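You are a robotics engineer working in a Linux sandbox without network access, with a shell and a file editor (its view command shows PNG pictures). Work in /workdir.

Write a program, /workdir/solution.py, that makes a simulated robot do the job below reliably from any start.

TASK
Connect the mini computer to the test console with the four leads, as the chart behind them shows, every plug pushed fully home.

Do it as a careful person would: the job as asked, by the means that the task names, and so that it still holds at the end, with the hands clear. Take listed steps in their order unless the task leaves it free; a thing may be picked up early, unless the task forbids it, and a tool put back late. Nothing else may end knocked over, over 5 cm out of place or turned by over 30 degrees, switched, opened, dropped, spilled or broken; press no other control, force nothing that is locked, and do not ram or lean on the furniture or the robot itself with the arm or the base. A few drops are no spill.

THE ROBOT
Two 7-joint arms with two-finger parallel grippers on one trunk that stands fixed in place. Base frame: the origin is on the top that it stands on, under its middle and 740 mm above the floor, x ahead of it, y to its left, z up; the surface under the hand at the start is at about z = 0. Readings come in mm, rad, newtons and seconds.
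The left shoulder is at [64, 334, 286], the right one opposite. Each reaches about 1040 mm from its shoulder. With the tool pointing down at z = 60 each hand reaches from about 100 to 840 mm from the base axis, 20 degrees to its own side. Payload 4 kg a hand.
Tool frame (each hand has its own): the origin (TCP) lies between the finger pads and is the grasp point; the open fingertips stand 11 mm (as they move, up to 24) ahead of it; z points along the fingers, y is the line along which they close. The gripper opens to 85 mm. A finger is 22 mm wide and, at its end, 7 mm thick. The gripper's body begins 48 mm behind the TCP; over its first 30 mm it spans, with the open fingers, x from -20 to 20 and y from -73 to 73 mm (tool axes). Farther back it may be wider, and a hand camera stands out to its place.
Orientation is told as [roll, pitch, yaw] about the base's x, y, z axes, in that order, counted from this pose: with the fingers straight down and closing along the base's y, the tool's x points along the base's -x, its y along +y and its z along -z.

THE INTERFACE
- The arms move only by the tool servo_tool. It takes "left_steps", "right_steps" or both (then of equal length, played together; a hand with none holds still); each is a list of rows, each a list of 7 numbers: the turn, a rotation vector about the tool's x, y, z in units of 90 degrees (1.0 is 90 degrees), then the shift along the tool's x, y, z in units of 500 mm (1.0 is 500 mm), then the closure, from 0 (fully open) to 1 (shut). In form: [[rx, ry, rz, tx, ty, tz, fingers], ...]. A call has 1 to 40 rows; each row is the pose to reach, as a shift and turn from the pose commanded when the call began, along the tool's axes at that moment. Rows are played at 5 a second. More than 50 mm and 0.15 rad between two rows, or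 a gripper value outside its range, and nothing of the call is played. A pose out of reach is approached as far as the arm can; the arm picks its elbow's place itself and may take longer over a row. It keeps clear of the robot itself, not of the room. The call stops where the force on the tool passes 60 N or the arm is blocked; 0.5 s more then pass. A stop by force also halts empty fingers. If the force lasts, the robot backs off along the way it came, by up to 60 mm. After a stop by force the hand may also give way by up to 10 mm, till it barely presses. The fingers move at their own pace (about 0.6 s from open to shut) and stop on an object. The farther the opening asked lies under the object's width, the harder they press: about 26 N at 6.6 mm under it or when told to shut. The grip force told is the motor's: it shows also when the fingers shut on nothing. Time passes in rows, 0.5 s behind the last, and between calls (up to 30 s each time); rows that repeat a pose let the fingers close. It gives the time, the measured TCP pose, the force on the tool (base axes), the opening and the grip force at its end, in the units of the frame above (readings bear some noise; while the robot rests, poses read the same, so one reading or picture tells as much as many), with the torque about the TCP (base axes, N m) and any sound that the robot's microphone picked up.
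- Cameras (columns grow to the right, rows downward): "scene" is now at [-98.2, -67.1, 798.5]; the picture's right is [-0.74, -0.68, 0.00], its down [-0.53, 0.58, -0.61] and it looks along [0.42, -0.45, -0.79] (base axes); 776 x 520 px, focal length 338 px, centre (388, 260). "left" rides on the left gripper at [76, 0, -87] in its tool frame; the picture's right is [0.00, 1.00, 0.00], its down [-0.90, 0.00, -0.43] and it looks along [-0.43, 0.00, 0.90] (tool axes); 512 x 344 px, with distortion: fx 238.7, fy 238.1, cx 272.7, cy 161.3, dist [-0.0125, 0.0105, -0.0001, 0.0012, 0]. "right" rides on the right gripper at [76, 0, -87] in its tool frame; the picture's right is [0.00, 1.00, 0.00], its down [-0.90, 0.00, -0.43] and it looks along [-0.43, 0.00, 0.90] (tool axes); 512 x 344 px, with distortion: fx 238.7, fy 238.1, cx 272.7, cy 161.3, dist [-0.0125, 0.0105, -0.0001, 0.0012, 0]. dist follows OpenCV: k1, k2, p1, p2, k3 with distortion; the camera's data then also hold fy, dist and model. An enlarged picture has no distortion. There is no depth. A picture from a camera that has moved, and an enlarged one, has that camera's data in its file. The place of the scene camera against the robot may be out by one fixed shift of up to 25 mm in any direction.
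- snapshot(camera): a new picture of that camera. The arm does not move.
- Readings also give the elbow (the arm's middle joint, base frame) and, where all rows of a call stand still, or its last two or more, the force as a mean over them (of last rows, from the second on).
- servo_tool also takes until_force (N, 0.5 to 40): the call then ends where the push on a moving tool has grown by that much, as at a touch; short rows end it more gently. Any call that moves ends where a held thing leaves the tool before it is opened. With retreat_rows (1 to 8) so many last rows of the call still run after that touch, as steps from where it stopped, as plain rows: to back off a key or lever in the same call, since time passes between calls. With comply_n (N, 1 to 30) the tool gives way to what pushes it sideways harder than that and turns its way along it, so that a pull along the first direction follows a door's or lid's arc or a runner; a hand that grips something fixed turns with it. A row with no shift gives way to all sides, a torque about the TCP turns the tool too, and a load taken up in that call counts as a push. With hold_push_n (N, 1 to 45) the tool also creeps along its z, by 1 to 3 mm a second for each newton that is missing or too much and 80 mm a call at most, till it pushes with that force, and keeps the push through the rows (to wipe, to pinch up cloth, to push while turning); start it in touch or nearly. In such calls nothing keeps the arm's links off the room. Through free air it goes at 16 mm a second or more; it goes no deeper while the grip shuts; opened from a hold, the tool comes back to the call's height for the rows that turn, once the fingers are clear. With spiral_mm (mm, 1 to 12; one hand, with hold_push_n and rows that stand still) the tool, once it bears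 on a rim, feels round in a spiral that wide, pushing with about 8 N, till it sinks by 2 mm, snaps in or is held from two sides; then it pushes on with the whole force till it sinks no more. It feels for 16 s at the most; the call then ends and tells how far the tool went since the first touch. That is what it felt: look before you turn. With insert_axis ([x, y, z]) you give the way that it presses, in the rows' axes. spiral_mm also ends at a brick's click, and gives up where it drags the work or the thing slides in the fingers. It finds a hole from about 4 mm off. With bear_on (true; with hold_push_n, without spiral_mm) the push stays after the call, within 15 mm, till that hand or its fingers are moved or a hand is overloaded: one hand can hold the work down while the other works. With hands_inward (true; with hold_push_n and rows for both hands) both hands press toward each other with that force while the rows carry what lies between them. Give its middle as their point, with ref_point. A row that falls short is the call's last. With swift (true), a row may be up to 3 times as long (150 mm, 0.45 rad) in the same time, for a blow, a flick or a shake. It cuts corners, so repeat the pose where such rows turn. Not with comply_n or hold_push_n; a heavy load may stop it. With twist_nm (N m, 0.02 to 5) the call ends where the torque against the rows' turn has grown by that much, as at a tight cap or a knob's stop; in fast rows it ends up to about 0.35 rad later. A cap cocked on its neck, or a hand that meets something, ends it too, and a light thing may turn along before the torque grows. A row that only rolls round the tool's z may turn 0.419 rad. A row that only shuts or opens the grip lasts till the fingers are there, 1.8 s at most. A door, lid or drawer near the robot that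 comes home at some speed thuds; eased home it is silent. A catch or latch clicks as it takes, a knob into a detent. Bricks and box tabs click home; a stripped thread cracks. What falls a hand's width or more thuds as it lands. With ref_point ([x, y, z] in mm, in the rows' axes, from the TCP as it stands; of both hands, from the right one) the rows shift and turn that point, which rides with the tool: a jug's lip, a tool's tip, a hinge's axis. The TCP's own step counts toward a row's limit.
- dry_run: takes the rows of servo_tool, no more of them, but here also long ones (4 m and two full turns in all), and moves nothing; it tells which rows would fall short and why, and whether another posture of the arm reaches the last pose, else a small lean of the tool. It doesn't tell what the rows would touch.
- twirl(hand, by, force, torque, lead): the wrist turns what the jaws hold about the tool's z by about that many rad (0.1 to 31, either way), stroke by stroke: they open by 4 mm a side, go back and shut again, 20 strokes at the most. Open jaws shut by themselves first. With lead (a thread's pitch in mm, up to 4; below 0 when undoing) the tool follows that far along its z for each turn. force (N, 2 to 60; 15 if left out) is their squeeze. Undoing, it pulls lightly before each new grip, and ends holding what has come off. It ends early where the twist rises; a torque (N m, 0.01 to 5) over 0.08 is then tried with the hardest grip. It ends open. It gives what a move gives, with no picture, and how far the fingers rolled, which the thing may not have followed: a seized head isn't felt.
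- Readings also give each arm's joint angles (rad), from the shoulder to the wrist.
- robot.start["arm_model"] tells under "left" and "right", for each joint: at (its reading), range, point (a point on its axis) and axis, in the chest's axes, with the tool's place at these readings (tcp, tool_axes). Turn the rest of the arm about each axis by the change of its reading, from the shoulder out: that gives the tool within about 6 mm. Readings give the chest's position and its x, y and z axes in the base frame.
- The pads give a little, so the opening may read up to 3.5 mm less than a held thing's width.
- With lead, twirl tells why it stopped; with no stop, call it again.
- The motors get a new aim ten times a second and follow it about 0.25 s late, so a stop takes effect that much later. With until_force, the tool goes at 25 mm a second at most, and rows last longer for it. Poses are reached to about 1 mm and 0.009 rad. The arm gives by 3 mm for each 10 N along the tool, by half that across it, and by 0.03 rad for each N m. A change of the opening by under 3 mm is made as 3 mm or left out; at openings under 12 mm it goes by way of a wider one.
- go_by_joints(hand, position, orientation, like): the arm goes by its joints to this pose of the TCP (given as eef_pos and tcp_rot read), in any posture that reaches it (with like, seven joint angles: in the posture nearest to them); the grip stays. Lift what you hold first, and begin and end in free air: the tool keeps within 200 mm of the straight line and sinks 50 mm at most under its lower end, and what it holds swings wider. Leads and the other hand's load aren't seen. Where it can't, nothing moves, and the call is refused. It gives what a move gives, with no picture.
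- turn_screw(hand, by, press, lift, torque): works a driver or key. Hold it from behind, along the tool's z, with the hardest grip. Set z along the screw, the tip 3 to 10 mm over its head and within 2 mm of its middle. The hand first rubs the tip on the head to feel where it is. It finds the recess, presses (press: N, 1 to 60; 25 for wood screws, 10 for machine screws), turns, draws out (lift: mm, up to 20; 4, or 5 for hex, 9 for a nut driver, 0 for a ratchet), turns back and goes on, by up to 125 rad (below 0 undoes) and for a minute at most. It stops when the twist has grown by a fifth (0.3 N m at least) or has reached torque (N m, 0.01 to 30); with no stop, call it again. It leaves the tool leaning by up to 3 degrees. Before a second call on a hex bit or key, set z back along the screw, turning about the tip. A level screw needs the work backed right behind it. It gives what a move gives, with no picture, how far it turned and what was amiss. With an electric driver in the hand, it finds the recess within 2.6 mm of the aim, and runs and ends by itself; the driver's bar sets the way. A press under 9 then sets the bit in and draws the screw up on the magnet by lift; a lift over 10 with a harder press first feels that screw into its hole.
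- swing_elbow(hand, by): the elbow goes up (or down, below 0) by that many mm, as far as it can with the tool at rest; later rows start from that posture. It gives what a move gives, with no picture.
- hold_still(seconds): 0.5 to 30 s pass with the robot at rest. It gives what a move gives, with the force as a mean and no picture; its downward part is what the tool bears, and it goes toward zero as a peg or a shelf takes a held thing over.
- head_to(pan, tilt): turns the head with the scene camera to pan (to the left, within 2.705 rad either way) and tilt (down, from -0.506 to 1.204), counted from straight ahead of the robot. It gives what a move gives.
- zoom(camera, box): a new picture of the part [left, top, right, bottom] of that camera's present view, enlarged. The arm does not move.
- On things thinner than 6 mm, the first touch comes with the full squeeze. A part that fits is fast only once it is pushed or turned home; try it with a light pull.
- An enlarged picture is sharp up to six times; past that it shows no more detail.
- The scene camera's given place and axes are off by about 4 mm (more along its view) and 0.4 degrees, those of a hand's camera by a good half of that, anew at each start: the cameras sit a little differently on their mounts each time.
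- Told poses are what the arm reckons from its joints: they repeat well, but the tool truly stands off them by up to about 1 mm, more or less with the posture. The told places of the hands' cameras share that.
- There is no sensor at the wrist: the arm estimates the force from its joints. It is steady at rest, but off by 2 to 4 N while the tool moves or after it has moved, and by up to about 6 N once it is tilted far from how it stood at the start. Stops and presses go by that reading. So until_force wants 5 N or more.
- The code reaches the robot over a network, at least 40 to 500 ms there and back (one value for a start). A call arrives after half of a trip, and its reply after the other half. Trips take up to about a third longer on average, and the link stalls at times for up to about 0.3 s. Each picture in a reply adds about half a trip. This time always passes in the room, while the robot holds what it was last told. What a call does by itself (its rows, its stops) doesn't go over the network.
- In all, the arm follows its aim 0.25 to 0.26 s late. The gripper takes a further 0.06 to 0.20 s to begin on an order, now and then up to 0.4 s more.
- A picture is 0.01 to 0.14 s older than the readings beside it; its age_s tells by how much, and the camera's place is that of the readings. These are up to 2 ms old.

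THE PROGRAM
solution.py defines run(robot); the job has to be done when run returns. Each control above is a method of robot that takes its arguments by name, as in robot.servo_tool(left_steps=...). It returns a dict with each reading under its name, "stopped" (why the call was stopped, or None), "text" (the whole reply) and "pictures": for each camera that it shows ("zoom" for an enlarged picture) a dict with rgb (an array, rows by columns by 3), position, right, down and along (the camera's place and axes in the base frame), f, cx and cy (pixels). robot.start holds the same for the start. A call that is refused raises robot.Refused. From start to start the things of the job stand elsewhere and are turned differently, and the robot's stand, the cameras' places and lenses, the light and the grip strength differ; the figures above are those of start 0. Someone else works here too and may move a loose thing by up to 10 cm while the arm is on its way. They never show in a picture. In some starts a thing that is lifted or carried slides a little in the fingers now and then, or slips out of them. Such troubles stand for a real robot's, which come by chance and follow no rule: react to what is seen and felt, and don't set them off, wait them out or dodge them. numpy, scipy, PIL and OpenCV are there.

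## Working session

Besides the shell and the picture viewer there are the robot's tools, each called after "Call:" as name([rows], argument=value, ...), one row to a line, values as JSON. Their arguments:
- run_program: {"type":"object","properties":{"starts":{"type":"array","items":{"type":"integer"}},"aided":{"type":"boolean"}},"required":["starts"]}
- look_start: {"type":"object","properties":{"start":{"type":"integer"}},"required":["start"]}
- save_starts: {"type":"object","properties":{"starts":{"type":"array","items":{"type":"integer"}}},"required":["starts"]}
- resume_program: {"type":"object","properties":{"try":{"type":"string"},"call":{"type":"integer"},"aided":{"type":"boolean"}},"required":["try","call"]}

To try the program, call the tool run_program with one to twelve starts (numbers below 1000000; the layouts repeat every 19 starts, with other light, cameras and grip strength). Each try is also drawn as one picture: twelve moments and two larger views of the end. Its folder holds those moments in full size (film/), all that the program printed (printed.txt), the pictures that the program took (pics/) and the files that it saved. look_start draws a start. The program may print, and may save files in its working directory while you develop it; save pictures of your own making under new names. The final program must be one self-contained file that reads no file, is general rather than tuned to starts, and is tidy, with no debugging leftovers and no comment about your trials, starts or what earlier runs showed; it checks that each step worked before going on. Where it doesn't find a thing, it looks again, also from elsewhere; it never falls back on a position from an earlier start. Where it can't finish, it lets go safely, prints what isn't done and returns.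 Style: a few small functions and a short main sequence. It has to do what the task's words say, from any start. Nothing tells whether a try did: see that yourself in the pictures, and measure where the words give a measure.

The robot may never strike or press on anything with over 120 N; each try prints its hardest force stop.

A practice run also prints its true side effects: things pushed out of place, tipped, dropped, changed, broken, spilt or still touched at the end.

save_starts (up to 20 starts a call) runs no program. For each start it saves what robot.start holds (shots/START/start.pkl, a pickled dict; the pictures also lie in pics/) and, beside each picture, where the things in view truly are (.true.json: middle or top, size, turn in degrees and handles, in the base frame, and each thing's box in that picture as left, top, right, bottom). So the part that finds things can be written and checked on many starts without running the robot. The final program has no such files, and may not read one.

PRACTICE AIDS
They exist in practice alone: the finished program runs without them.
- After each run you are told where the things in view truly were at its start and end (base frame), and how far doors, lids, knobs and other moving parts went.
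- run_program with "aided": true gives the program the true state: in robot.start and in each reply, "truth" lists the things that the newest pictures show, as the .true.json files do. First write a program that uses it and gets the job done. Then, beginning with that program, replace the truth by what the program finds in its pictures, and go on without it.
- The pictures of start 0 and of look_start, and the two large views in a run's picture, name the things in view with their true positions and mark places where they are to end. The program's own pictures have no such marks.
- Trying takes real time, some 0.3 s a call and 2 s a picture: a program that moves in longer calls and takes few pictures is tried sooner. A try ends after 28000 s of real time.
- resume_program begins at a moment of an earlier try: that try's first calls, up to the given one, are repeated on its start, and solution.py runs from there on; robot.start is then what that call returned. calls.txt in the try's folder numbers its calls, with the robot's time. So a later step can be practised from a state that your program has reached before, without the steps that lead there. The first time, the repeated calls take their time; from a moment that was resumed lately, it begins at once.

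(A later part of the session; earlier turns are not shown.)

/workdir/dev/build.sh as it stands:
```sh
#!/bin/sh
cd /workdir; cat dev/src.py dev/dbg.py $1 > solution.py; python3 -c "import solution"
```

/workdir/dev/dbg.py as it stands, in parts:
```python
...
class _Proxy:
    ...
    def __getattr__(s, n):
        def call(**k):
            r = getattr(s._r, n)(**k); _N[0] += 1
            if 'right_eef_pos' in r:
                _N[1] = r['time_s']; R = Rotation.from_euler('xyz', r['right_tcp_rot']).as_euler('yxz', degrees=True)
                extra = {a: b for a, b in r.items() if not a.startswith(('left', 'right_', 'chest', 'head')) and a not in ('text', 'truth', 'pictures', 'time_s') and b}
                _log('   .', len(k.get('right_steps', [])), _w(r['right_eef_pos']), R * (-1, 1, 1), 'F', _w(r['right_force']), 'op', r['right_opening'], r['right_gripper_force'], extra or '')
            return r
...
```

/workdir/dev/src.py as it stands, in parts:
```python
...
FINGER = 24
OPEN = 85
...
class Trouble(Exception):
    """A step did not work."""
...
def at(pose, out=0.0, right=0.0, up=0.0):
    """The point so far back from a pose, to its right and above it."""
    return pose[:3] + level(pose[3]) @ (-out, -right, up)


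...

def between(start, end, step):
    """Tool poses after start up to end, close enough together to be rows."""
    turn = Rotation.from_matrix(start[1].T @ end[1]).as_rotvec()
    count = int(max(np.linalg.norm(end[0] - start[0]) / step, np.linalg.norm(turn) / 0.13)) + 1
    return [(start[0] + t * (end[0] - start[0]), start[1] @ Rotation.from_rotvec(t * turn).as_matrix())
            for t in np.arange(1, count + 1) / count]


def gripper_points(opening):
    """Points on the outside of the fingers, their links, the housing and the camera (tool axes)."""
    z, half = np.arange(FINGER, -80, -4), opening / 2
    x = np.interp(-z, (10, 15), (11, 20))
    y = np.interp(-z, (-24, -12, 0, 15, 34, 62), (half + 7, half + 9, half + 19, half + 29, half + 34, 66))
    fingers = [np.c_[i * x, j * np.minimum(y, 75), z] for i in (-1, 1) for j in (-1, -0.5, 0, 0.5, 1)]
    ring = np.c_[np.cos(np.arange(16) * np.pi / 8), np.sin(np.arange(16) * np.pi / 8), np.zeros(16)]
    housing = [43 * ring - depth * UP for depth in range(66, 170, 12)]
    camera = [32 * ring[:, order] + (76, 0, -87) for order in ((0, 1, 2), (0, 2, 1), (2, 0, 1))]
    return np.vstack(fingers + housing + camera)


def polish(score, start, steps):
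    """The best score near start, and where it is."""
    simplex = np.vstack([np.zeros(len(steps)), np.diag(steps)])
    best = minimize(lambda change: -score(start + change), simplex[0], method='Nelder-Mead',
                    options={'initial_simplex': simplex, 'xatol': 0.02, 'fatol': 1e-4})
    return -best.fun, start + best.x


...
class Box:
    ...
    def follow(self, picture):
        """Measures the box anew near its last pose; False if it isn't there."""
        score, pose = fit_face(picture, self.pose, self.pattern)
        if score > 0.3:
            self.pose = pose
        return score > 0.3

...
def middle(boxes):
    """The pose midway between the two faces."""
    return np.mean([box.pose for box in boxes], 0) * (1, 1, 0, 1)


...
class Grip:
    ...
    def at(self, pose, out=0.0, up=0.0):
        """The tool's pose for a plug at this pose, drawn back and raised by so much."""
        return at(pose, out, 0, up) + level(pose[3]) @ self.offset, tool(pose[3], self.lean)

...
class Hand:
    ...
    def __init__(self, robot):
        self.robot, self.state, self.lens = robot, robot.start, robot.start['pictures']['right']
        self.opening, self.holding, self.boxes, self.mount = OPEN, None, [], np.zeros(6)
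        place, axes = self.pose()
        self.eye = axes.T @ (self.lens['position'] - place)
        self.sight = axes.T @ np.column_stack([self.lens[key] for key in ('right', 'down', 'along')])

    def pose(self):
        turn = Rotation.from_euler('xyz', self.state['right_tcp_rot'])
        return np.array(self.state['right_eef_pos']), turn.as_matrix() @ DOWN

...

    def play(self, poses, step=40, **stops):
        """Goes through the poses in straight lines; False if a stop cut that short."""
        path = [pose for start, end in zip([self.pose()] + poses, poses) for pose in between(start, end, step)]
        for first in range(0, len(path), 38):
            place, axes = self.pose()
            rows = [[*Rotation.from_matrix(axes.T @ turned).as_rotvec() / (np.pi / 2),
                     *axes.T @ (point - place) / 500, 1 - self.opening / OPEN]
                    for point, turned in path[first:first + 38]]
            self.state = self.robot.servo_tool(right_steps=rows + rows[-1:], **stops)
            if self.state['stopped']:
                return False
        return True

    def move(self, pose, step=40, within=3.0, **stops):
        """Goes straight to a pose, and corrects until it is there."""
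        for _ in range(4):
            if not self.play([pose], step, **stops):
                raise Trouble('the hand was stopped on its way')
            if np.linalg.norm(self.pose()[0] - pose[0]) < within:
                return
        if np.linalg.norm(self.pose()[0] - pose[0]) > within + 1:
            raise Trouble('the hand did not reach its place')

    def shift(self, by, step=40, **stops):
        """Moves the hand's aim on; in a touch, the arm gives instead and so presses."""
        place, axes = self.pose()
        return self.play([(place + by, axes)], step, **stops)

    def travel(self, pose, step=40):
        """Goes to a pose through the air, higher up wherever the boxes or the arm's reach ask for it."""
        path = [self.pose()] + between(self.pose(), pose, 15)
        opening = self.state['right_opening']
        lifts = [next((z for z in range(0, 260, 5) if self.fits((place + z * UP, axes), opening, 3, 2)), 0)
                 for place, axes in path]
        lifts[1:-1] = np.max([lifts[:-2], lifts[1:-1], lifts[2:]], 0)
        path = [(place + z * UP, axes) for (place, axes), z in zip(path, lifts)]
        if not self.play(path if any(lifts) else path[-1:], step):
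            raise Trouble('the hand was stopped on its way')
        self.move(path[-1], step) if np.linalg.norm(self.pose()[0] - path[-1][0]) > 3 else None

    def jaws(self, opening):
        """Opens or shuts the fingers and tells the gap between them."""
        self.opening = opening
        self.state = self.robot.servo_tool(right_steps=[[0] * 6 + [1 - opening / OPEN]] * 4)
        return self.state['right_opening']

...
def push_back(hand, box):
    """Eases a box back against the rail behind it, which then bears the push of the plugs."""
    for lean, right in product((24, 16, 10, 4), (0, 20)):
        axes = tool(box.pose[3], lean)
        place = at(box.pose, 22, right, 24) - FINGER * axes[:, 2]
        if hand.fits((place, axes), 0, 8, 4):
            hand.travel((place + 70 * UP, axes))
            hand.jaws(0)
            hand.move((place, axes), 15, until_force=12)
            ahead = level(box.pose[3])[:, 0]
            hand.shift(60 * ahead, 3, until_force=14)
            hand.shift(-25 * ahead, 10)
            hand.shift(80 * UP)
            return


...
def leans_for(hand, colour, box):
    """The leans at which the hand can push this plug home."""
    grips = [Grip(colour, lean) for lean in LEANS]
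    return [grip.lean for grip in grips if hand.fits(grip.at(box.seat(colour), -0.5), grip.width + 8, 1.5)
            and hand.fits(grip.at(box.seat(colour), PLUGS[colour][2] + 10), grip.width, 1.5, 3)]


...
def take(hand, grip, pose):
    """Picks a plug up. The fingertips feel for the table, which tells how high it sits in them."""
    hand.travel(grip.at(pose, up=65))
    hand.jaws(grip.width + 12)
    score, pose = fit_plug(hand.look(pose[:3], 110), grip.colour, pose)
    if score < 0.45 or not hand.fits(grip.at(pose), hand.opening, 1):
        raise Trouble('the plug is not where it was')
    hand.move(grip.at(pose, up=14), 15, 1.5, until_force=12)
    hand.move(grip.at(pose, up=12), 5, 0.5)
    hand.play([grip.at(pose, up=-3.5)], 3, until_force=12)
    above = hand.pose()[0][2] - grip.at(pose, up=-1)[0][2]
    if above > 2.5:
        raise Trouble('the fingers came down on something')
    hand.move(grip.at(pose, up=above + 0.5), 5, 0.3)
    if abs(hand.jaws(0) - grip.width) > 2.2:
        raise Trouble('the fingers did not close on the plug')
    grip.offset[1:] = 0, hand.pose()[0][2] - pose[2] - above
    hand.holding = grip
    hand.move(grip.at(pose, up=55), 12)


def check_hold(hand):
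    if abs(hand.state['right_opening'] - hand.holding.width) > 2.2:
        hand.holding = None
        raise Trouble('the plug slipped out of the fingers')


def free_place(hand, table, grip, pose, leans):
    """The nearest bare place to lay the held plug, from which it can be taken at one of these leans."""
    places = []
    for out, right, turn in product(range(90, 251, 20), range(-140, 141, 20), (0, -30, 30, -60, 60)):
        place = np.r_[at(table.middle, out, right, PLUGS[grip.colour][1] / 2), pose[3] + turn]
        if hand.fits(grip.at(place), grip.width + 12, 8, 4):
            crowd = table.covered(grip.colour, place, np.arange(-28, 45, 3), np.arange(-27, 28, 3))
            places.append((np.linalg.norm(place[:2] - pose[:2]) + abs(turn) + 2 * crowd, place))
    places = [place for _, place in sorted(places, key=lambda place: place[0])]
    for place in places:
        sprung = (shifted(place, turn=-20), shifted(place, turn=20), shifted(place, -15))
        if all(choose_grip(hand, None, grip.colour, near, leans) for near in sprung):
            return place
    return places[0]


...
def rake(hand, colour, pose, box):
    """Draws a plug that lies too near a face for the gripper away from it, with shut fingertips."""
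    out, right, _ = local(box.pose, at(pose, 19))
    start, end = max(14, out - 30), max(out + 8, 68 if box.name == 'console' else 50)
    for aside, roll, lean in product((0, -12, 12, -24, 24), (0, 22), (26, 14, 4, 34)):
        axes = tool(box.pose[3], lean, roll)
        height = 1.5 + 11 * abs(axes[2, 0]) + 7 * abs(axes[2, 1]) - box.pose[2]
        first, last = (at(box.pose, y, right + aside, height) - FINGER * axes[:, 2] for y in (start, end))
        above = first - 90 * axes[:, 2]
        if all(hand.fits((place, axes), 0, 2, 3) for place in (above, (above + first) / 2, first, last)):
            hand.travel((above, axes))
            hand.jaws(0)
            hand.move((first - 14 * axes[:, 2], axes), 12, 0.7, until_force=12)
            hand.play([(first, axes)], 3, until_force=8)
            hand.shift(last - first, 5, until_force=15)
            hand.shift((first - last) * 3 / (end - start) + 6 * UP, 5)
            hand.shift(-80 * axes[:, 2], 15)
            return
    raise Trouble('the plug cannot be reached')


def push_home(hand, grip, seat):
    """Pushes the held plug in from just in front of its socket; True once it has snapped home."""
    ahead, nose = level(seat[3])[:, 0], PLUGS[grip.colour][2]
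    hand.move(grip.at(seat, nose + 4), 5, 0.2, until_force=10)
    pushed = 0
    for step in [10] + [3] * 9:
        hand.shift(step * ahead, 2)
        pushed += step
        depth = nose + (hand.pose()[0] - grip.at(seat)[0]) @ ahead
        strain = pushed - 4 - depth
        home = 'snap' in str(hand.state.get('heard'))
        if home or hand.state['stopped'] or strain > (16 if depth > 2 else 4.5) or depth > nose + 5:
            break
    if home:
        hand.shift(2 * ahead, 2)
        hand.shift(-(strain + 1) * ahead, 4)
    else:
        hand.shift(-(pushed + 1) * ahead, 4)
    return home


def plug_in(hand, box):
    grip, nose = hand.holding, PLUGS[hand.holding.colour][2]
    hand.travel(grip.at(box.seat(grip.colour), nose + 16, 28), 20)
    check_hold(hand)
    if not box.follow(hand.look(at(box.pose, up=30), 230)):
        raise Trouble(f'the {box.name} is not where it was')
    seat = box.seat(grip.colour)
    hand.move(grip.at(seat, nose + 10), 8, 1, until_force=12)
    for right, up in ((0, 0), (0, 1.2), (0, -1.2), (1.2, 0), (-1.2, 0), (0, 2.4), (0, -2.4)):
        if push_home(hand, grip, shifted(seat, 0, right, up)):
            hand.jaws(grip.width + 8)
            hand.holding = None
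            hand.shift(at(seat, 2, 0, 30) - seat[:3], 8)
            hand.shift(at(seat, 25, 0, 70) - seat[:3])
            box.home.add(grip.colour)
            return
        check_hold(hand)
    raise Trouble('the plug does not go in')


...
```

View /workdir/runs/009_start41/film.png

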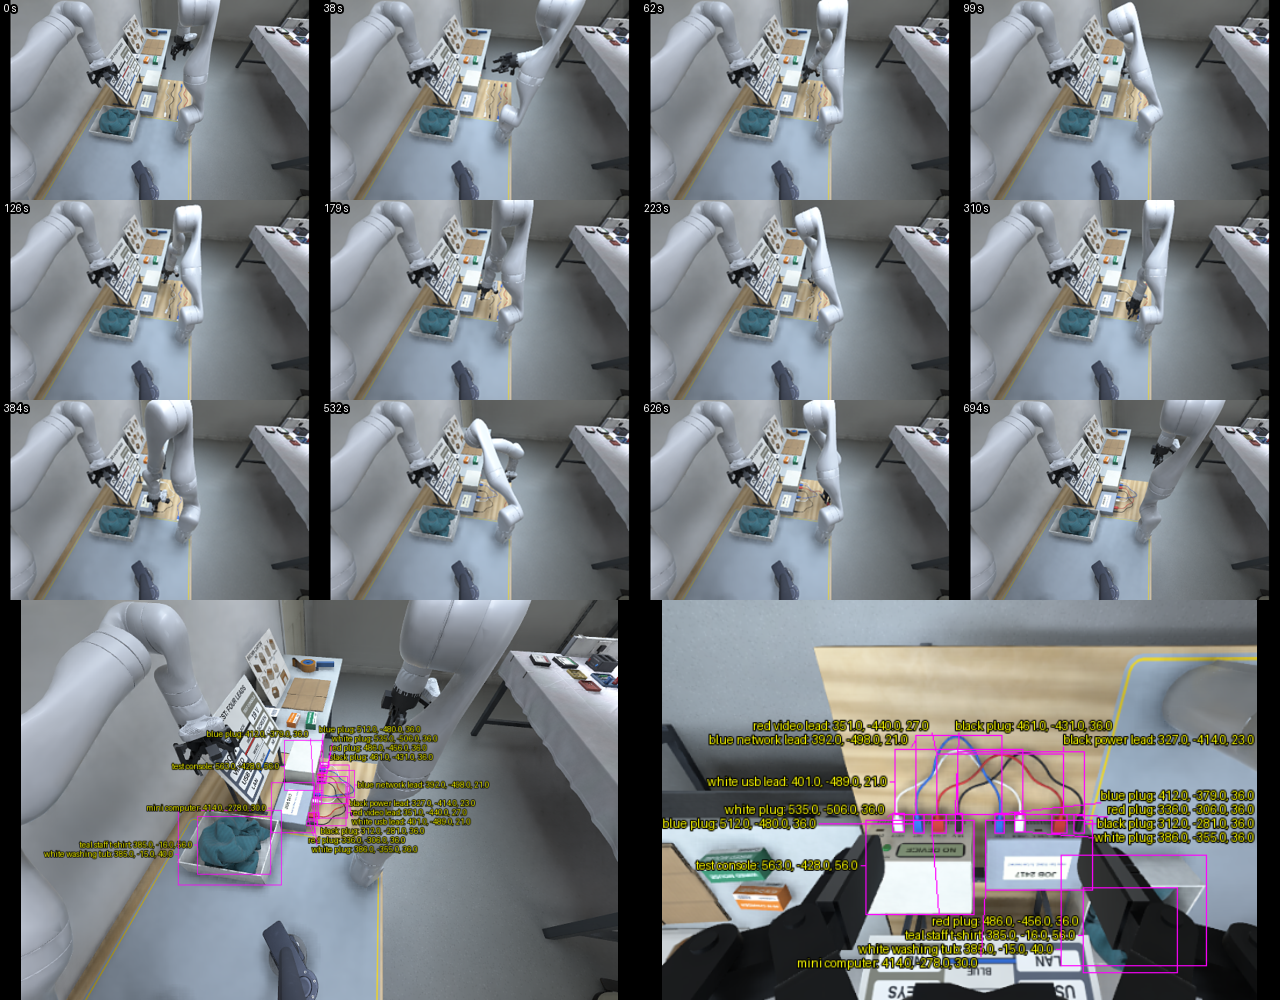

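```bash
cd /workdir; grep -v '   \. ' runs/009_start41/log.txt | cut -c1-330 | grep -v fit_plug | head -150
```

```text
[0 0s] > find_boxes  
[4 4s] < fit_face (0.84,[491.4  34.1   3.8  45.2])  [490.5  37.1   0.   46.5] 
[4 4s] < fit_face (0.24,[595.4  46.   -2.   52.9])  [594.8  48.8   0.   57. ] 
[4 4s] < fit_face (0.69,[703.7  32.9   6.3  45.1])  [704.5  36.    0.   43.5] 
[4 4s] < fit_face (0.41,[590.3  41.6  -4.5  45.3])  [580.4  39.9   0.   46.5] 
[4 4s] < fit_face (0.82,[491.4  34.    3.9  45.2])  [490.5  37.1   0.   46.5] 
[4 4s] < fit_face (0.24,[595.6  44.6  -0.7  52.3])  [594.8  48.8   0.   57. ] 
[4 4s] < fit_face (0.73,[703.7  32.9   6.2  45.1])  [704.5  36.    0.   43.5] 
[4 4s] < fit_face (0.42,[590.3  41.7  -4.6  45.2])  [580.4  39.9   0.   46.5] 
[8 9s] < fit_face (0.82,[491.1  34.    3.7  45.1])  [490.4  36.7   0.   46.6] 
[8 9s] < fit_face (0.28,[633.6  37.7   5.1  36.4])  [624.   40.7   0.   39.1] 
[8 9s] < fit_face (0.73,[703.4  32.8   6.5  45. ])  [704.1  35.7   0.   43.6] 
[8 9s] < fit_face (0.52,[595.   41.2  -4.4  45.2])  [585.3  39.3   0.   46.6] 
[8 9s] < fit_face (0.80,[491.1  34.    3.8  45.1])  [490.4  36.7   0.   46.6] 
[8 9s] < fit_face (0.30,[633.7  38.    4.4  36.7])  [624.   40.7   0.   39.1] 
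[8 9s] < fit_face (0.76,[703.5  33.    6.   45. ])  [704.1  35.7   0.   43.6] 
[8 9s] < fit_face (0.52,[594.9  41.5  -4.8  45.2])  [585.3  39.3   0.   46.6] 
[8 9s] > calibrate  console
[10 13s] < fit_face (0.75,[702.2  32.4   3.8  44.9])  [703.5  33.    6.   45. ] 
[12 16s] < fit_face (0.73,[702.2  30.4   4.8  44.9])  [702.2  32.4   3.8  44.9] 
[14 19s] < fit_face (0.74,[700.9  29.6   4.   44.9])  [702.2  30.4   4.8  44.9] 
[16 22s] < fit_face (0.73,[701.4  30.8   4.2  44.8])  [700.9  29.6   4.   44.9] 
[18 24s] < fit_face (0.74,[701.7  29.7   4.1  44.8])  [701.4  30.8   4.2  44.8] 
[20 29s] < fit_face (0.80,[489.7  29.7   0.3  44.9])  [491.1  34.    3.7  45.1] 
[22 31s] < fit_face (0.81,[489.8  29.8   0.2  44.8])  [489.7  29.7   0.3  44.9] 
[24 33s] < fit_face (0.75,[701.8  30.    1.   44.8])  [701.7  29.7   4.1  44.8] 
[26 35s] < fit_face (0.75,[701.9  30.1   1.1  44.9])  [701.8  30.    1.   44.8] 
[26 35s] > read_chart  
[28 38s] < read_view (0.93,)  
[30 42s] < fit_face (1.00,[489.6  29.9   0.2  44.7])  [489.8  29.8   0.2  44.8] 
[30 42s] > push_back  computer
[39 60s] < fit_face (1.00,[701.8  30.1   1.   44.9])  [701.9  30.1   1.1  44.9] 
[39 60s] > push_back  console
[46 76s] > find_boxes  
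[50 80s] < fit_face (0.95,[490.2  32.    0.2  45. ])  [490.1  32.8   0.   46.3] 
[50 80s] < fit_face (0.20,[598.3  48.9 -10.1  52.5])  [608.7  46.2   0.   58.3] 
[50 80s] < fit_face (0.81,[702.8  30.5   0.9  44.9])  [702.7  30.2   0.   44.8] 
[50 80s] < fit_face (0.55,[591.7  25.8   7.2  44.5])  [580.3  35.2   0.   47.8] 
[50 80s] < fit_face (0.79,[490.3  31.9   0.5  45.1])  [490.1  32.8   0.   46.3] 
[50 80s] < fit_face (0.19,[598.   50.7 -12.3  52.7])  [608.7  46.2   0.   58.3] 
[50 80s] < fit_face (0.94,[702.7  30.1   1.6  45. ])  [702.7  30.2   0.   44.8] 
[50 80s] < fit_face (0.52,[591.8  25.6   7.5  44.6])  [580.3  35.2   0.   47.8] 
[54 85s] < fit_face (0.95,[490.1  32.    0.2  45. ])  [489.9  32.6   0.   45. ] 
[54 85s] < fit_face (0.17,[590.6  70.7  -5.2  73.3])  [586.1  66.5   0.   73.5] 
[54 85s] < fit_face (0.81,[702.5  30.7   0.9  44.9])  [703.   32.5   0.   43.5] 
[54 85s] < fit_face (0.59,[561.2  27.    6.4  44.4])  [570.1  34.6   0.   48. ] 
[54 85s] < fit_face (0.78,[490.   32.5  -0.2  45.1])  [489.9  32.6   0.   45. ] 
[54 85s] < fit_face (0.17,[590.6  70.6  -6.   73.2])  [586.1  66.5   0.   73.5] 
[54 85s] < fit_face (0.94,[702.4  30.4   1.6  45. ])  [703.   32.5   0.   43.5] 
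[54 85s] < fit_face (0.57,[559.2  36.9  -5.6  44.6])  [570.1  34.6   0.   48. ] 
[57 89s] < fit_face (0.96,[490.3  32.1   0.1  45. ])  [490.1  32.    0.2  45. ] 
[58 89s] < fit_face (0.96,[702.6  30.4   1.4  45. ])  [702.4  30.4   1.6  45. ] 
[60 89s] SURVEY mount [ 1.3 -0.3  2.5] {'white': ['[-169.4  -87.     4.5  135.8]', '[173.9 -75.7   4.5 320. ]'], 'black': ['[-186.1 -124.9    5.5  132.7]', '[ 157.1 -133.2    5.5  316.2]'], 'blue': ['[-186.7 -188.     6.   130.8]', '[ 155.7 -198.3    6.   317. ]'], 'red': ['[-173.5 -252.1    5.5  136.6]', '[ 169.4 -237.3    5.5 
[60 89s] > work_on   white console
[60 89s] > take  Grip(white,12,0,body) [770.4 -44.4   4.5 320. ]
[75 120s] > plug_in  console
[77 124s] < fit_face (0.61,[701.5  29.9   0.9  44.9])  [702.6  30.4   1.4  45. ] 
[78 126s] > push_home  Grip(white,12,0,body) [736.5  15.8  36.9  44.9]
[95 151s] < fit_face (0.97,[490.3  31.9   0.2  45. ])  [490.3  32.1   0.1  45. ] 
[96 151s] < fit_face (0.86,[702.6  30.1   1.6  45. ])  [701.5  29.9   0.9  44.9] 
[98 151s] SURVEY mount [ 1.3 -0.3  2.5] {'white': ['[-137.6  -94.8    4.5  117.5]'], 'black': ['[-186.1 -124.9    5.5  132.8]', '[ 156.6 -133.7    5.5  315. ]'], 'blue': ['[-186.7 -187.8    6.   129.8]', '[ 155.7 -198.7    6.   313. ]'], 'red': ['[-173.5 -252.2    5.5  137.1]', '[ 169.3 -237.5    5.5  317.9]']}
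[98 151s] > work_on   white computer
[98 151s] > take  Grip(white,12,0,body) [458.8 -63.8   4.5 117.5]
[110 176s] > plug_in  computer
[112 179s] < fit_face (0.61,[489.5  30.6   0.6  44.9])  [490.3  31.9   0.2  45. ] 
[113 182s] > push_home  Grip(white,12,0,body) [524.5  16.5  36.6  44.9]
[128 203s] < fit_face (0.88,[490.4  31.9   0.4  45. ])  [489.5  30.6   0.6  44.9] 
[129 203s] < fit_face (0.86,[702.7  30.3   1.6  45. ])  [702.6  30.1   1.6  45. ] 
[131 203s] SURVEY mount [ 1.3 -0.3  2.5] {'white': [], 'black': ['[-186.6 -125.4    5.5  130.9]', '[ 156.6 -133.7    5.5  315.3]'], 'blue': ['[-187.2 -187.8    6.   129.3]', '[ 155.8 -198.5    6.   317. ]'], 'red': ['[-173.5 -252.2    5.5  136.6]', '[ 169.3 -237.3    5.5  317.8]']}
[131 203s] > work_on   black console
[131 203s] > take  Grip(black,12,0,body) [ 753.1 -102.7    5.5  315.3]
[144 228s] ! TROUBLE take the hand did not reach its place
[144 228s] ! TROUBLE work_on the hand did not reach its place
[144 228s] > let_go   console
[149 238s] < fit_face (0.86,[490.5  31.9   0.1  45. ])  [490.4  31.9   0.4  45. ] 
[150 238s] < fit_face (0.85,[702.8  30.3   1.2  45. ])  [702.7  30.3   1.6  45. ] 
[152 238s] SURVEY mount [ 1.3 -0.3  2.5] {'white': [], 'black': ['[-186.3 -125.4    5.5  130.8]', '[ 156.5 -133.5    5.5  315.9]'], 'blue': ['[-186.8 -188.     6.   130.1]', '[ 155.3 -198.4    6.   317. ]'], 'red': ['[-173.4 -252.4    5.5  137.2]', '[ 169.2 -237.4    5.5  318.3]']}
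[152 238s] > work_on   black console
[152 238s] > take  Grip(black,12,0,body) [ 753.1 -102.4    5.5  315.9]
[167 266s] > plug_in  console
[169 270s] < fit_face (0.65,[701.6  29.3   1.2  44.9])  [702.8  30.3   1.2  45. ] 
[170 273s] > push_home  Grip(black,12,0,body) [631.6  15.3  37.2  44.9]
[185 294s] < fit_face (0.87,[490.6  31.8   0.3  45. ])  [490.5  31.9   0.1  45. ] 
[186 294s] < fit_face (0.73,[702.8  30.1   1.7  45. ])  [701.6  29.3   1.2  44.9] 
[188 294s] SURVEY mount [ 1.3 -0.3  2.5] {'white': [], 'black': ['[-189.8 -124.9    5.5  107.5]'], 'blue': ['[-186.5 -188.1    6.   130.4]', '[ 155.6 -198.5    6.   316.9]'], 'red': ['[-173.3 -252.1    5.5  137.1]', '[ 169.3 -237.3    5.5  318.4]']}
[188 294s] > work_on   black computer
[188 294s] > take  Grip(black,24,0,body) [406.8 -94.    5.5 107.5]
[203 322s] > lay_down  [516.6 -79.    5.5 107.5]
[210 336s] < fit_face (0.87,[490.5  31.8   0.2  45. ])  [490.6  31.8   0.3  45. ] 
[211 336s] < fit_face (0.75,[702.7  30.1   1.6  45. ])  [702.8  30.1   1.7  45. ] 
[213 336s] SURVEY mount [ 1.3 -0.3  2.5] {'white': [], 'black': ['[ -87.2 -109.9    5.5   80. ]'], 'blue': ['[-186.6 -188.     6.   130. ]', '[ 155.6 -198.3    6.   316.9]'], 'red': ['[-173.4 -252.     5.5  136.4]', '[ 169.4 -237.3    5.5  318. ]']}
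[213 336s] > work_on   black computer
[213 336s] > take  Grip(black,-2,0,body) [509.4 -78.9   5.5  80. ]
[226 362s] > plug_in  computer
[228 364s] < fit_face (0.62,[489.2  30.3   0.8  44.9])  [490.5  31.8   0.2  45. ] 
[229 366s] > push_home  Grip(black,-2,0,body) [419.1  16.4  36.8  44.9]
[245 390s] < fit_face (0.80,[490.1  32.1   0.5  44.9])  [489.2  30.3   0.8  44.9] 
[246 390s] < fit_face (0.74,[702.4  30.5   1.5  44.9])  [702.7  30.1   1.6  45. ] 
[248 390s] SURVEY mount [ 1.3 -0.3  2.5] {'white': [], 'black': [], 'blue': ['[-186.6 -188.2    6.   130.6]', '[ 155.1 -198.8    6.   316.9]'], 'red': ['[-173.5 -252.2    5.5  137.1]', '[ 169.2 -237.5    5.5  318.6]']}
[248 390s] > work_on   blue console
[248 390s] > take  Grip(blue,12,0,body) [ 751.4 -167.5    6.   316.9]
[260 415s] > plug_in  console
[262 418s] < fit_face (0.43,[701.5  29.8   1.1  44.9])  [702.4  30.5   1.5  44.9] 
[263 421s] > push_home  Grip(blue,12,0,body) [701.5  15.8  37.1  44.9]
[280 446s] < fit_face (0.81,[490.1  32.    0.4  44.9])  [490.1  32.1   0.5  44.9] 
[281 446s] < fit_face (0.62,[702.4  30.3   1.4  44.9])  [701.5  29.8   1.1  44.9] 
[283 446s] SURVEY mount [ 1.3 -0.3  2.5] {'white': [], 'black': [], 'blue': ['[-153.6 -186.7    6.   139.3]'], 'red': ['[-173.3 -252.1    5.5  136.9]', '[ 169.3 -237.4    5.5  318.3]']}
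[283 446s] > work_on   blue computer
[283 446s] > take  Grip(blue,14,-3,body) [ 442.6 -155.5    6.   139.3]
[296 472s] > plug_in  computer
[298 476s] < fit_face (0.59,[489.4  30.8   0.5  44.7])  [490.1  32.    0.4  44.9] 
[299 478s] > push_home  Grip(blue,14,-3,body) [559.3  16.4  36.5  44.7]
[317 504s] < fit_face (0.68,[490.1  32.    0.1  44.8])  [489.4  30.8   0.5  44.7] 
[318 504s] < fit_face (0.61,[702.4  30.4   1.1  44.9])  [702.4  30.3   1.4  44.9] 
[320 504s] SURVEY mount [ 1.3 -0.3  2.5] {'white': [], 'black': [], 'blue': [], 'red': ['[-173.1 -252.2    5.5  137.1]', '[ 168.7 -237.4    5.5  318.2]']}
[320 504s] > work_on   red console
[320 504s] > take  Grip(red,12,0,body) [ 765.  -206.3    5.5  318.2]
[335 532s] > plug_in  console
[337 536s] < fit_face (0.38,[701.6  29.    0.9  45.2])  [702.4  30.4   1.1  44.9] 
[338 538s] > push_home  Grip(red,12,0,body) [666.6  14.9  36.9  45.2]
[355 563s] < fit_face (0.70,[490.2  32.   -0.1  44.9])  [490.1  32.    0.1  44.8] 
[356 563s] < fit_face (0.50,[702.5  30.5   0.9  44.9])  [701.6  29.    0.9  45.2] 
[358 563s] SURVEY mount [ 1.3 -0.3  2.5] {'white': [], 'black': [], 'blue': [], 'red': ['[-154.8 -245.7    5.5  158.8]']}
[358 563s] > work_on   red computer
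[358 563s] > take  Grip(red,16,0,body) [ 441.5 -214.5    5.5  158.8]
[369 586s] ! TROUBLE take the hand did not reach its place
[369 586s] ! TROUBLE work_on the hand did not reach its place
[369 586s] > let_go   computer
[374 596s] < fit_face (0.69,[490.2  31.7   0.1  44.9])  [490.2  32.   -0.1  44.9] 
[375 596s] < fit_face (0.50,[702.4  30.2   1.1  44.9])  [702.5  30.5   0.9  44.9] 
[377 596s] SURVEY mount [ 1.3 -0.3  2.5] {'white': [], 'black': [], 'blue': [], 'red': ['[-154.8 -245.6    5.5  158.8]']}
[377 596s] > work_on   red computer
[377 596s] > take  Grip(red,16,0,body) [ 441.5 -214.6    5.5  158.8]
[391 623s] > lay_down  [ 515.8 -218.8    5.5  158.8]
[398 638s] < fit_face (0.68,[490.3  31.7   0.3  44.9])  [490.2  31.7   0.1  44.9] 
[399 638s] < fit_face (0.51,[702.6  30.2   1.5  44.9])  [702.4  30.2   1.1  44.9] 
[401 638s] SURVEY mount [ 1.3 -0.3  2.5] {'white': [], 'black': [], 'blue': [], 'red': ['[ -87.2 -255.2    5.5  148.5]']}
[401 638s] > work_on   red computer
[401 638s] > take  Grip(red,4,0,body) [ 509.2 -224.2    5.5  148.5]
[413 663s] > plug_in  computer
[415 667s] < fit_face (0.32,[489.1  30.5   0.4  44.7])  [490.3  31.7   0.3  44.9] 
[416 670s] > push_home  Grip(red,4,0,body) [454.   16.7  36.4  44.7]
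[431 693s] < fit_face (0.57,[490.1  31.6   0.2  44.8])  [489.1  30.5   0.4  44.7] 
[432 693s] < fit_face (0.50,[702.2  30.4   0.7  44.8])  [702.6  30.2   1.5  44.9] 
[434 693s] SURVEY mount [ 1.3 -0.3  2.5] {'white': [], 'black': [], 'blue': [], 'red': []}
```

```bash
cd /workdir; awk -F'[][ ]' '($2>=30&&$2<=39)||($2>=60&&$2<=93)||($2>=131&&$2<=146)||($2>=360&&$2<=369)' runs/009_start41/log.txt | grep -v "SURVEY\|fit_face" | cut -c1-170 | sed 's/  */ /g'
```

```text
[30 42s] > push_back computer
[31 44s] . 4 [509.5 1.6 117.1] [16. -0.3 45. ] F [ 0.6 -1.4 0.6] op 85.2 0.1 {"right joints allow a turn about the tool's z of": [1.92, -6.283]}
[32 46s] . 4 [509.7 1.6 117.1] [16. -0.3 45. ] F [ 0.6 -1.4 0.6] op 0.0 28.4 {"right joints allow a turn about the tool's z of": [1.92, -6.283]}
[33 50s] . 6 [509. 1.5 47.5] [16.2 0.3 44.8] F [ 0.6 -1. 1.5] op 0.0 28.5 {"right joints allow a turn about the tool's z of": [2.443, -6.283]}
[34 53s] . 22 [508.9 14.1 47. ] [15.9 0.4 44.4] F [ 0.8 -1.5 -0.2] op 0.0 28.2 {'stopped': "stopped in row 8 (right hand): the force on the tool changed by as much 
[35 54s] . 4 [508.6 -11. 47.3] [15.9 0.4 44.4] F [ 0.7 -0.8 0.4] op 0.0 28.3 {"right joints allow a turn about the tool's z of": [2.443, -6.283]}
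[36 56s] . 4 [508.7 -10.9 127.7] [16.2 0.3 44.9] F [-0.4 -0.4 -1. ] op 0.0 28.5 {"right joints allow a turn about the tool's z of": [2.443, -6.283]}
[37 58s] . 4 [508.8 -10.8 127.4] [16.2 0.3 44.9] F [-0.5 -0.5 -1.1] op 85.2 0.2 {"right joints allow a turn about the tool's z of": [2.443, -6.283]}
[38 60s] . 6 [701.2 -46. 153.3] [34.7 0. 44.5] F [ 1.7 -0.8 0.7] op 85.2 0.0 {"right joints allow a turn about the tool's z of": [2.443, -5.76]}
[39 60s] > push_back console
[60 89s] < fit_plug (0.43,[427. -55.7 4.5 135.8]) white [425.4 -56.7 4.5 133. ]
[60 89s] < fit_plug (0.43,[770.4 -44.4 4.5 320. ]) white [771.4 -46.8 4.5 317. ]
[60 89s] < fit_plug (0.64,[ 753.6 -101.9 5.5 316.2]) black [ 754.4 -101.8 5.5 317. ]
[60 89s] < fit_plug (0.63,[410.4 -93.6 5.5 132.7]) black [408.4 -93.7 5.5 133. ]
[60 89s] < fit_plug (0.56,[ 752.1 -167. 6. 317. ]) blue [ 754.4 -166.8 6. 317. ]
[60 89s] < fit_plug (0.55,[ 409.7 -156.7 6. 130.8]) blue [ 407.4 -156.7 6. 133. ]
[60 89s] < fit_plug (0.80,[ 765.8 -206.1 5.5 318.5]) red [ 767.4 -206.8 5.5 317. ]
[60 89s] < fit_plug (0.84,[ 423. -220.9 5.5 136.6]) red [ 421.4 -220.7 5.5 133. ]
[60 89s] > work_on white console
[60 89s] > take Grip(white,12,0,body) [770.4 -44.4 4.5 320. ]
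[61 99s] . 25 [762. -44.5 97.4] [ 12.2 0. -39.8] F [-1.1 -0.5 0.3] op 85.2 0.0 {"right joints allow a turn about the tool's z of": [0.698, -6.283]}
[62 102s] . 4 [761.8 -44.5 97.3] [ 12.2 0. -39.8] F [-1.1 -0.5 0.3] op 28.5 0.0 {"right joints allow a turn about the tool's z of": [0.698, -6.283]}
[63 102s] < fit_plug (0.71,[769.9 -46.5 4.5 316.8]) white [770.4 -44.4 4.5 320. ]
[64 105s] . 5 [760.8 -47. 40.6] [ 12.1 -0.1 -43.3] F [-0.3 -0.6 0.8] op 28.5 0.0 {"right joints allow a turn about the tool's z of": [0.698, -6.283]}
[65 106s] . 2 [760.6 -45.8 39. ] [ 12. 0.2 -43. ] F [ 0.2 -0.9 -0.1] op 28.5 0.0 {"right joints allow a turn about the tool's z of": [0.698, -6.283]}
[66 107s] . 2 [761.5 -47.2 38.8] [ 12. 0.2 -43. ] F [-0.6 -0.8 0.3] op 28.5 0.0 {"right joints allow a turn about the tool's z of": [0.698, -6.283]}
[67 108s] . 2 [761.6 -46.8 38.9] [ 12.1 -0.3 -43.4] F [-1.1 -0.9 0.1] op 28.5 0.1 {"right joints allow a turn about the tool's z of": [0.698, -6.283]}
[68 110s] . 2 [760.4 -46.7 38.6] [ 12. 0.2 -43.4] F [ 0.1 -1.8 -0.1] op 28.5 0.1 {"right joints allow a turn about the tool's z of": [0.698, -6.283]}
[69 112s] . 7 [760.8 -46.6 26.5] [ 12. 0.1 -42.9] F [-1.6 -2. 6.9] op 28.5 0.0 {"right joints allow a turn about the tool's z of": [0.698, -6.283]}
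[70 113s] . 2 [760.8 -47. 26.5] [ 11.9 0. -43.3] F [-0.4 -1.6 5.1] op 28.5 0.5 {"right joints allow a turn about the tool's z of": [0.698, -6.283]}
[71 114s] . 2 [760.7 -47.1 26.6] [ 12. -0.1 -43.3] F [ 0.2 -1.8 1.3] op 28.5 0.1 {"right joints allow a turn about the tool's z of": [0.698, -6.283]}
[72 115s] . 2 [761.8 -47. 27.3] [ 12. -0.1 -42.8] F [-0.1 -1.5 0.3] op 28.5 0.1 {"right joints allow a turn about the tool's z of": [0.698, -6.283]}
[73 116s] . 2 [760.9 -45.9 28.7] [ 12. -0.1 -43.3] F [-0.6 -1.3 0.6] op 28.5 0.0 {"right joints allow a turn about the tool's z of": [0.698, -6.283]}
[74 118s] . 4 [760.8 -46. 28.5] [ 12. -0.1 -43.3] F [-0.8 -1.8 0.6] op 15.9 37.7 {"right joints allow a turn about the tool's z of": [0.698, -6.283]}
[75 120s] . 6 [760.4 -47.4 83.1] [ 12. -0.1 -43.3] F [-0.6 -1.6 -0.5] op 15.9 37.6 {"right joints allow a turn about the tool's z of": [0.524, -6.283]}
[75 120s] > plug_in console
[76 124s] . 13 [738.4 -18. 88.1] [12.3 0.4 44.9] F [ 1.1 -1.8 -0.2] op 15.9 37.7 {"right joints allow a turn about the tool's z of": [2.094, -5.76]}
[78 126s] . 5 [736.5 -11.7 60.5] [11.9 -0.2 44.8] F [ 0.2 -1.5 0.6] op 15.9 37.6 {"right joints allow a turn about the tool's z of": [2.094, -5.76]}
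[78 126s] > push_home Grip(white,12,0,body) [736.5 15.8 36.9 44.9]
[79 128s] . 3 [736.5 -5.4 59.6] [11.8 -0.2 45.3] F [-0. -1.6 0.2] op 15.9 37.9 {"right joints allow a turn about the tool's z of": [2.094, -5.76]}
[80 129s] . 2 [736.5 -6.7 60.6] [12.4 -0.1 44.9] F [ 0.8 -1.5 -1.5] op 15.9 38.2 {"right joints allow a turn about the tool's z of": [2.094, -5.76]}
[81 130s] . 2 [736.5 -6.8 60.3] [11.8 0.3 44.9] F [-0.4 -1.1 -0.6] op 15.9 37.8 {"right joints allow a turn about the tool's z of": [2.094, -5.76]}
[82 131s] . 2 [736.2 -5.7 60.3] [11.9 -0.2 44.9] F [-0.4 -0.6 -0.4] op 15.9 38.1 {"right joints allow a turn about the tool's z of": [2.094, -5.934]}
[83 133s] . 7 [736.2 0.8 59.9] [11.5 -0.2 44.8] F [-0.1 -7.1 1. ] op 15.9 38.2 {"right joints allow a turn about the tool's z of": [2.094, -5.934]}
[84 135s] . 3 [736.3 1.3 60. ] [11.3 -0.2 44.7] F [-0.3 -9.5 1.3] op 15.9 38.2 {"right joints allow a turn about the tool's z of": [2.094, -5.934]}
[85 136s] . 3 [736.8 3. 60.2] [11.2 -0.1 44.6] F [ -1.5 -12.2 2.4] op 15.9 37.8 {"right joints allow a turn about the tool's z of": [2.094, -5.934]}
[86 137s] . 3 [736.8 3.5 60.2] [11. -0.1 44.4] F [ -1.7 -14.8 3. ] op 15.9 37.9 {"right joints allow a turn about the tool's z of": [2.094, -5.934]}
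[87 139s] . 3 [736.5 7.9 60. ] [11.1 -0.1 44.6] F [ -1.3 -13.9 2.4] op 15.9 38.2 {"right joints allow a turn about the tool's z of": [1.92, -5.934], 'heard': 'sna
[88 140s] . 2 [736.5 7.9 60.1] [11. -0.1 44.6] F [ -1.5 -16.2 2.9] op 15.9 37.7 {"right joints allow a turn about the tool's z of": [1.92, -5.934]}
[89 141s] . 4 [736.6 7.7 59.8] [11.6 -0.2 44.8] F [-0.4 -4.6 0.6] op 15.9 38.1 {"right joints allow a turn about the tool's z of": [2.094, -5.934]}
[90 143s] . 4 [736.5 9.4 59.9] [12.1 -0.1 44.8] F [ 0.4 -0.9 -0.1] op 24.0 0.1 {"right joints allow a turn about the tool's z of": [2.094, -5.934]}
[91 145s] . 5 [736.2 7.2 90. ] [12.1 -0.1 44.8] F [ 0.4 0.4 -0.8] op 24.0 0.0 {"right joints allow a turn about the tool's z of": [1.92, -5.934]}
[92 146s] . 3 [736.2 -18. 160.4] [12.2 -0.2 44.8] F [ 0.7 -1. 0. ] op 24.0 0.0 {"right joints allow a turn about the tool's z of": [2.094, -5.76]}
[93 149s] . 9 [ 596.4 -203.5 342.9] [ 5.9 0.1 44.9] F [ 0.4 -1. 0.3] op 24.0 0.0 {"right joints allow a turn about the tool's z of": [1.571, -4.363]}
[131 203s] < fit_plug (0.64,[ 753.1 -102.7 5.5 315.3]) black [ 754.5 -102. 5.5 317. ]
[131 203s] < fit_plug (0.67,[409.9 -94.3 5.5 130.9]) black [407.5 -94.9 5.5 133. ]
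[131 203s] < fit_plug (0.56,[ 409.3 -156.7 6. 129.3]) blue [ 406.4 -156.9 6. 133. ]
[131 203s] < fit_plug (0.55,[ 752.3 -167.5 6. 317. ]) blue [ 754.4 -167. 6. 317. ]
[131 203s] < fit_plug (0.80,[ 765.9 -206.2 5.5 317.8]) red [ 767.4 -206. 5.5 317. ]
[131 203s] < fit_plug (0.84,[ 423. -221.1 5.5 136.6]) red [ 421.4 -220.9 5.5 133. ]
[131 203s] > work_on black console
[131 203s] > take Grip(black,12,0,body) [ 753.1 -102.7 5.5 315.3]
[132 211s] . 14 [ 743.7 -103. 91.3] [ 12. -0.2 -44.6] F [-0.6 -1.3 0.4] op 85.2 0.0 {"right joints allow a turn about the tool's z of": [0.698, -6.283]}
[133 213s] . 4 [ 743.7 -103.2 91.5] [ 12. -0.2 -44.6] F [-0.7 -1.1 0.3] op 23.7 0.0 {"right joints allow a turn about the tool's z of": [0.698, -6.283]}
[134 213s] < fit_plug (0.86,[ 752.9 -102. 5.5 313.5]) black [ 753.1 -102.7 5.5 315.3]
[135 217s] . 5 [ 743.6 -101.8 40.4] [ 12. 0. -46.2] F [-0. -1.8 0.6] op 23.7 0.1 {"right joints allow a turn about the tool's z of": [0.698, -6.283]}
[136 218s] . 2 [ 744.6 -101.4 38.8] [ 12. 0. -46.8] F [-0.3 -1.6 0.2] op 23.7 0.1 {"right joints allow a turn about the tool's z of": [0.698, -6.283]}
[137 219s] . 2 [ 743.5 -101.6 39.1] [ 12. 0. -46.8] F [ 0.1 -1.8 -0.3] op 23.7 0.1 {"right joints allow a turn about the tool's z of": [0.698, -6.283]}
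[138 220s] . 2 [ 744.6 -101.5 38.9] [ 12. 0. -46.2] F [-0.4 -2.3 0. ] op 23.7 0.0 {"right joints allow a turn about the tool's z of": [0.698, -6.283]}
[139 221s] . 2 [ 743.5 -102.1 39.3] [ 12. 0.1 -46.8] F [-0.3 -2.8 -0.1] op 23.7 0.1 {"right joints allow a turn about the tool's z of": [0.698, -6.283]}
[140 223s] . 7 [ 744. -101.8 26.6] [ 11.9 0.1 -46.3] F [-2.6 -1.6 9.2] op 23.7 0.4 {"right joints allow a turn about the tool's z of": [0.698, -6.283]}
[141 225s] . 2 [ 744.2 -101.8 26.6] [ 11.9 0.1 -46.3] F [-1.2 -1.5 5.2] op 23.7 0.2 {"right joints allow a turn about the tool's z of": [0.698, -6.283]}
[142 226s] . 2 [ 744.2 -101.8 26.7] [ 12. -0.3 -46.8] F [-0.5 -2.1 3.7] op 23.7 0.3 {"right joints allow a turn about the tool's z of": [0.698, -6.283]}
[143 227s] . 2 [ 743. -102.5 26.9] [ 11.9 0.2 -46.9] F [ 0.5 -2.5 0.3] op 23.7 0.0 {"right joints allow a turn about the tool's z of": [0.698, -6.283]}
[144 228s] . 2 [ 744.4 -100.6 28.5] [ 12. -0.3 -46.2] F [ 0.6 -1.6 -0.8] op 23.7 0.0 {"right joints allow a turn about the tool's z of": [0.698, -6.283]}
[144 228s] ! TROUBLE take the hand did not reach its place
[144 228s] ! TROUBLE work_on the hand did not reach its place
[144 228s] > let_go console
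[145 230s] . 4 [ 744.5 -100.6 28.5] [ 12. -0.3 -46.2] F [ 0.6 -1.6 -0.9] op 23.7 0.0 {"right joints allow a turn about the tool's z of": [0.698, -6.283]}
[146 232s] . 10 [ 743.4 -101.8 130.3] [ 12.2 -0.1 -46.3] F [-0.8 -0.2 -0.1] op 23.7 0.1 {"right joints allow a turn about the tool's z of": [0.698, -6.283]}
[360 573s] . 4 [ 452.1 -211.1 92.2] [ 15.9 0.2 158.9] F [-1. 0.4 0.7] op 32.4 0.1 {"right joints allow a turn about the tool's z of": [5.411, -4.538]}
[361 573s] < fit_plug (0.93,[ 443.2 -215.5 5.5 159.2]) red [ 441.5 -214.5 5.5 158.8]
[362 576s] . 5 [ 452.6 -211.4 40.3] [ 15.9 0.2 158.9] F [-0.5 0.1 0.1] op 32.4 0.0 {"right joints allow a turn about the tool's z of": [5.236, -4.538]}
[363 578s] . 2 [ 453.5 -210.9 39.5] [ 16.4 0.1 159.4] F [-0.2 -0.8 -0.1] op 32.4 0.1 {"right joints allow a turn about the tool's z of": [5.236, -4.538]}
[364 579s] . 2 [ 452.7 -211.1 39.2] [ 15.8 -0.3 159.4] F [ 0.1 -0.9 -0.2] op 32.4 0.1 {"right joints allow a turn about the tool's z of": [5.236, -4.538]}
[365 581s] . 7 [ 452.6 -211.4 25.5] [ 15.7 -0.1 159. ] F [ 0.3 -0.4 8. ] op 32.7 0.4 {"right joints allow a turn about the tool's z of": [5.236, -4.189]}
[366 582s] . 2 [ 452.8 -211.1 25.6] [ 16.2 -0.1 159. ] F [0.2 0.1 5.1] op 32.7 0.2 {"right joints allow a turn about the tool's z of": [5.236, -4.538]}
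[367 583s] . 2 [ 452.9 -211.2 26. ] [ 16.3 0.4 159.5] F [-0.6 0.1 -0.4] op 32.4 0.0 {"right joints allow a turn about the tool's z of": [5.236, -4.538]}
[368 584s] . 2 [ 454. -211. 27.6] [ 15.8 -0.2 159.1] F [-0.8 0.2 -0.6] op 32.4 0.0 {"right joints allow a turn about the tool's z of": [5.236, -4.538]}
[369 586s] . 2 [ 451.8 -211.4 26.3] [ 15.8 -0.2 159.1] F [-0.6 0.4 -0.5] op 32.4 0.1 {"right joints allow a turn about the tool's z of": [5.236, -4.538]}
[369 586s] ! TROUBLE take the hand did not reach its place
[369 586s] ! TROUBLE work_on the hand did not reach its place
[369 586s] > let_go computer
```

```bash
cd /workdir; python3 - <<'EOF'
s=open('dev/src.py').read()
def rep(a,b,new):
    global s
    i=s.index(a); j=s.index(b,i); s=s[:i]+new+s[j:]
def sub(a,b):
    global s
    assert a in s, a
    s=s.replace(a,b)
rep("def between(","def gripper_points",'''def blend(start, end, share):
    """The tool pose so far along the way from one to another."""
    turn = Rotation.from_matrix(start[1].T @ end[1]).as_rotvec()
    return start[0] + share * (end[0] - start[0]), start[1] @ Rotation.from_rotvec(share * turn).as_matrix()


def between(start, end, step):
    """Tool poses after start up to end, close enough together to be rows."""
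    turn = Rotation.from_matrix(start[1].T @ end[1]).magnitude()
    count = int(max(np.linalg.norm(end[0] - start[0]) / step, turn / 0.13)) + 1
    return [blend(start, end, k / count) for k in range(1, count + 1)]


''')
sub('''        place, axes = self.pose()
        self.eye =''','''        self.aim = place, axes = self.pose()
        self.eye =''')
rep("    def play(self","    def travel(self",'''    def play(self, poses, step=40, **stops):
        """Takes the hand's aim through the poses in straight lines; False if a stop cut that short.

        In a touch the arm gives, so an aim beyond the touch is a push of about 2 N a mm.
        """
        path = [pose for start, end in zip([self.aim] + poses, poses) for pose in between(start, end, step)]
        for first in range(0, len(path), 38):
            (place, axes), part = self.aim, path[first:first + 38]
            rows = [[*Rotation.from_matrix(axes.T @ turned).as_rotvec() / (np.pi / 2),
                     *axes.T @ (point - place) / 500, 1 - self.opening / OPEN] for point, turned in part]
            self.state = self.robot.servo_tool(right_steps=rows + rows[-1:], **stops)
            self.aim = self.pose() if self.state['stopped'] else part[-1]
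            if self.state['stopped']:
                return False
        return True

    def move(self, *poses, step=40, **stops):
        """Goes through free air. What it misses the last pose by is made good on the next move."""
        for path in (poses, poses[-1:], poses[-1:]):
            if not self.play(list(path), step, **stops):
                raise Trouble('the hand was stopped on its way')
            miss = np.linalg.norm(self.pose()[0] - poses[-1][0])
            self.aim = blend(self.aim, self.pose(), 0.5 if miss < 1.5 else 1)
            if miss < 3:
                return
        raise Trouble('the hand did not reach its place')

    def shift(self, by, step=40, **stops):
        return self.play([(self.aim[0] + by, self.aim[1])], step, **stops)

''')
rep("        if not self.play(path if any","    def jaws",'''        self.move(*(path if any(lifts) else path[-1:]), step=step)

''')
sub("hand.move((place, axes), 15, until_force=12)","hand.move((place, axes), step=15, until_force=12)")
rep("    hand.move(grip.at(pose, up=14)","def check_hold",'''    hand.move(grip.at(pose, up=14), step=15, until_force=12)
    hand.play([grip.at(pose, up=-3.5)], 4, until_force=12)
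    lag = FINGER - fingertip(hand.opening)
    above = hand.pose()[0][2] - grip.at(pose, up=-1 - lag)[0][2]
    if above > 3:
        raise Trouble('the fingers came down on something')
    hand.move(grip.at(pose, up=above + 0.6), step=5)
    if abs(hand.jaws(0) - grip.width) > 2.2:
        raise Trouble('the fingers did not close on the plug')
    grip.offset[1:] = 0, hand.pose()[0][2] - pose[2] - above
    hand.holding = grip
    hand.move(grip.at(pose, up=55), step=12)


''')
sub("def polish(",'''def fingertip(opening):
    """How far the fingertips stand ahead of the tool's origin."""
    return np.sqrt(57.5 ** 2 - (opening / 2 - 5.5) ** 2) - 32.9


def polish(''')
sub("hand.move((first - 14 * axes[:, 2], axes), 12, 0.7, until_force=12)","hand.move((first - 14 * axes[:, 2], axes), step=12, until_force=12)")
rep("    hand.move(grip.at(seat, nose + 4)","def plug_in",'''    for gap in (10, 7, 4.5, 2.5):
        hand.move(grip.at(seat, nose + gap), step=8, until_force=10)
    for reach in range(7, 37, 3):
        hand.play([grip.at(seat, nose - reach)], 2)
        depth = nose + (hand.pose()[0] - grip.at(seat)[0]) @ ahead
        if 'snap' in str(hand.state.get('heard')):
            hand.shift(2 * ahead, 2)
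            hand.play([grip.at(seat, nose - depth)], 4)
            return True
        if hand.state['stopped'] or reach - depth > (16 if depth > 2 else 4.5) or depth > nose + 5:
            break
    hand.play([grip.at(seat, nose + 10)], 4)
    return False


''')
sub("    hand.move(grip.at(seat, nose + 10), 8, 1, until_force=12)\n","    hand.move(grip.at(seat, nose + 13), step=8, until_force=12)\n")
sub("PLUGS[colour][2] + 10), grip.width, 1.5, 3)","PLUGS[colour][2] + 13), grip.width, 1.5, 2)")
sub('''        if score > 0.3:
            self.pose = pose
        return score > 0.3''','''        found = score > 0.2 and abs(pose[2] - self.pose[2]) < 6
        self.pose = pose if found else self.pose
        return found''')
sub('''    places = []
    for out, right, turn in product(range(90, 251, 20), range(-140, 141, 20), (0, -30, 30, -60, 60)):
''','''    places, towards = [], (table.middle[3] - pose[3] + 180) % 360 - 180
    for out, right, turn in product(range(90, 251, 20), range(-140, 141, 20), towards * np.arange(3) / 3):
''')
open('dev/src.py','w').write(s)
d=open('dev/dbg.py').read()
d=d.replace("('left', 'right_', 'chest', 'head')","('left', 'right_', 'right joints', 'chest', 'head')").replace("extra = {a: b for","extra = {a: str(b)[:60] for")
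open('dev/dbg.py','w').write(d)
EOF
dev/build.sh
```

```text
(no output)
```

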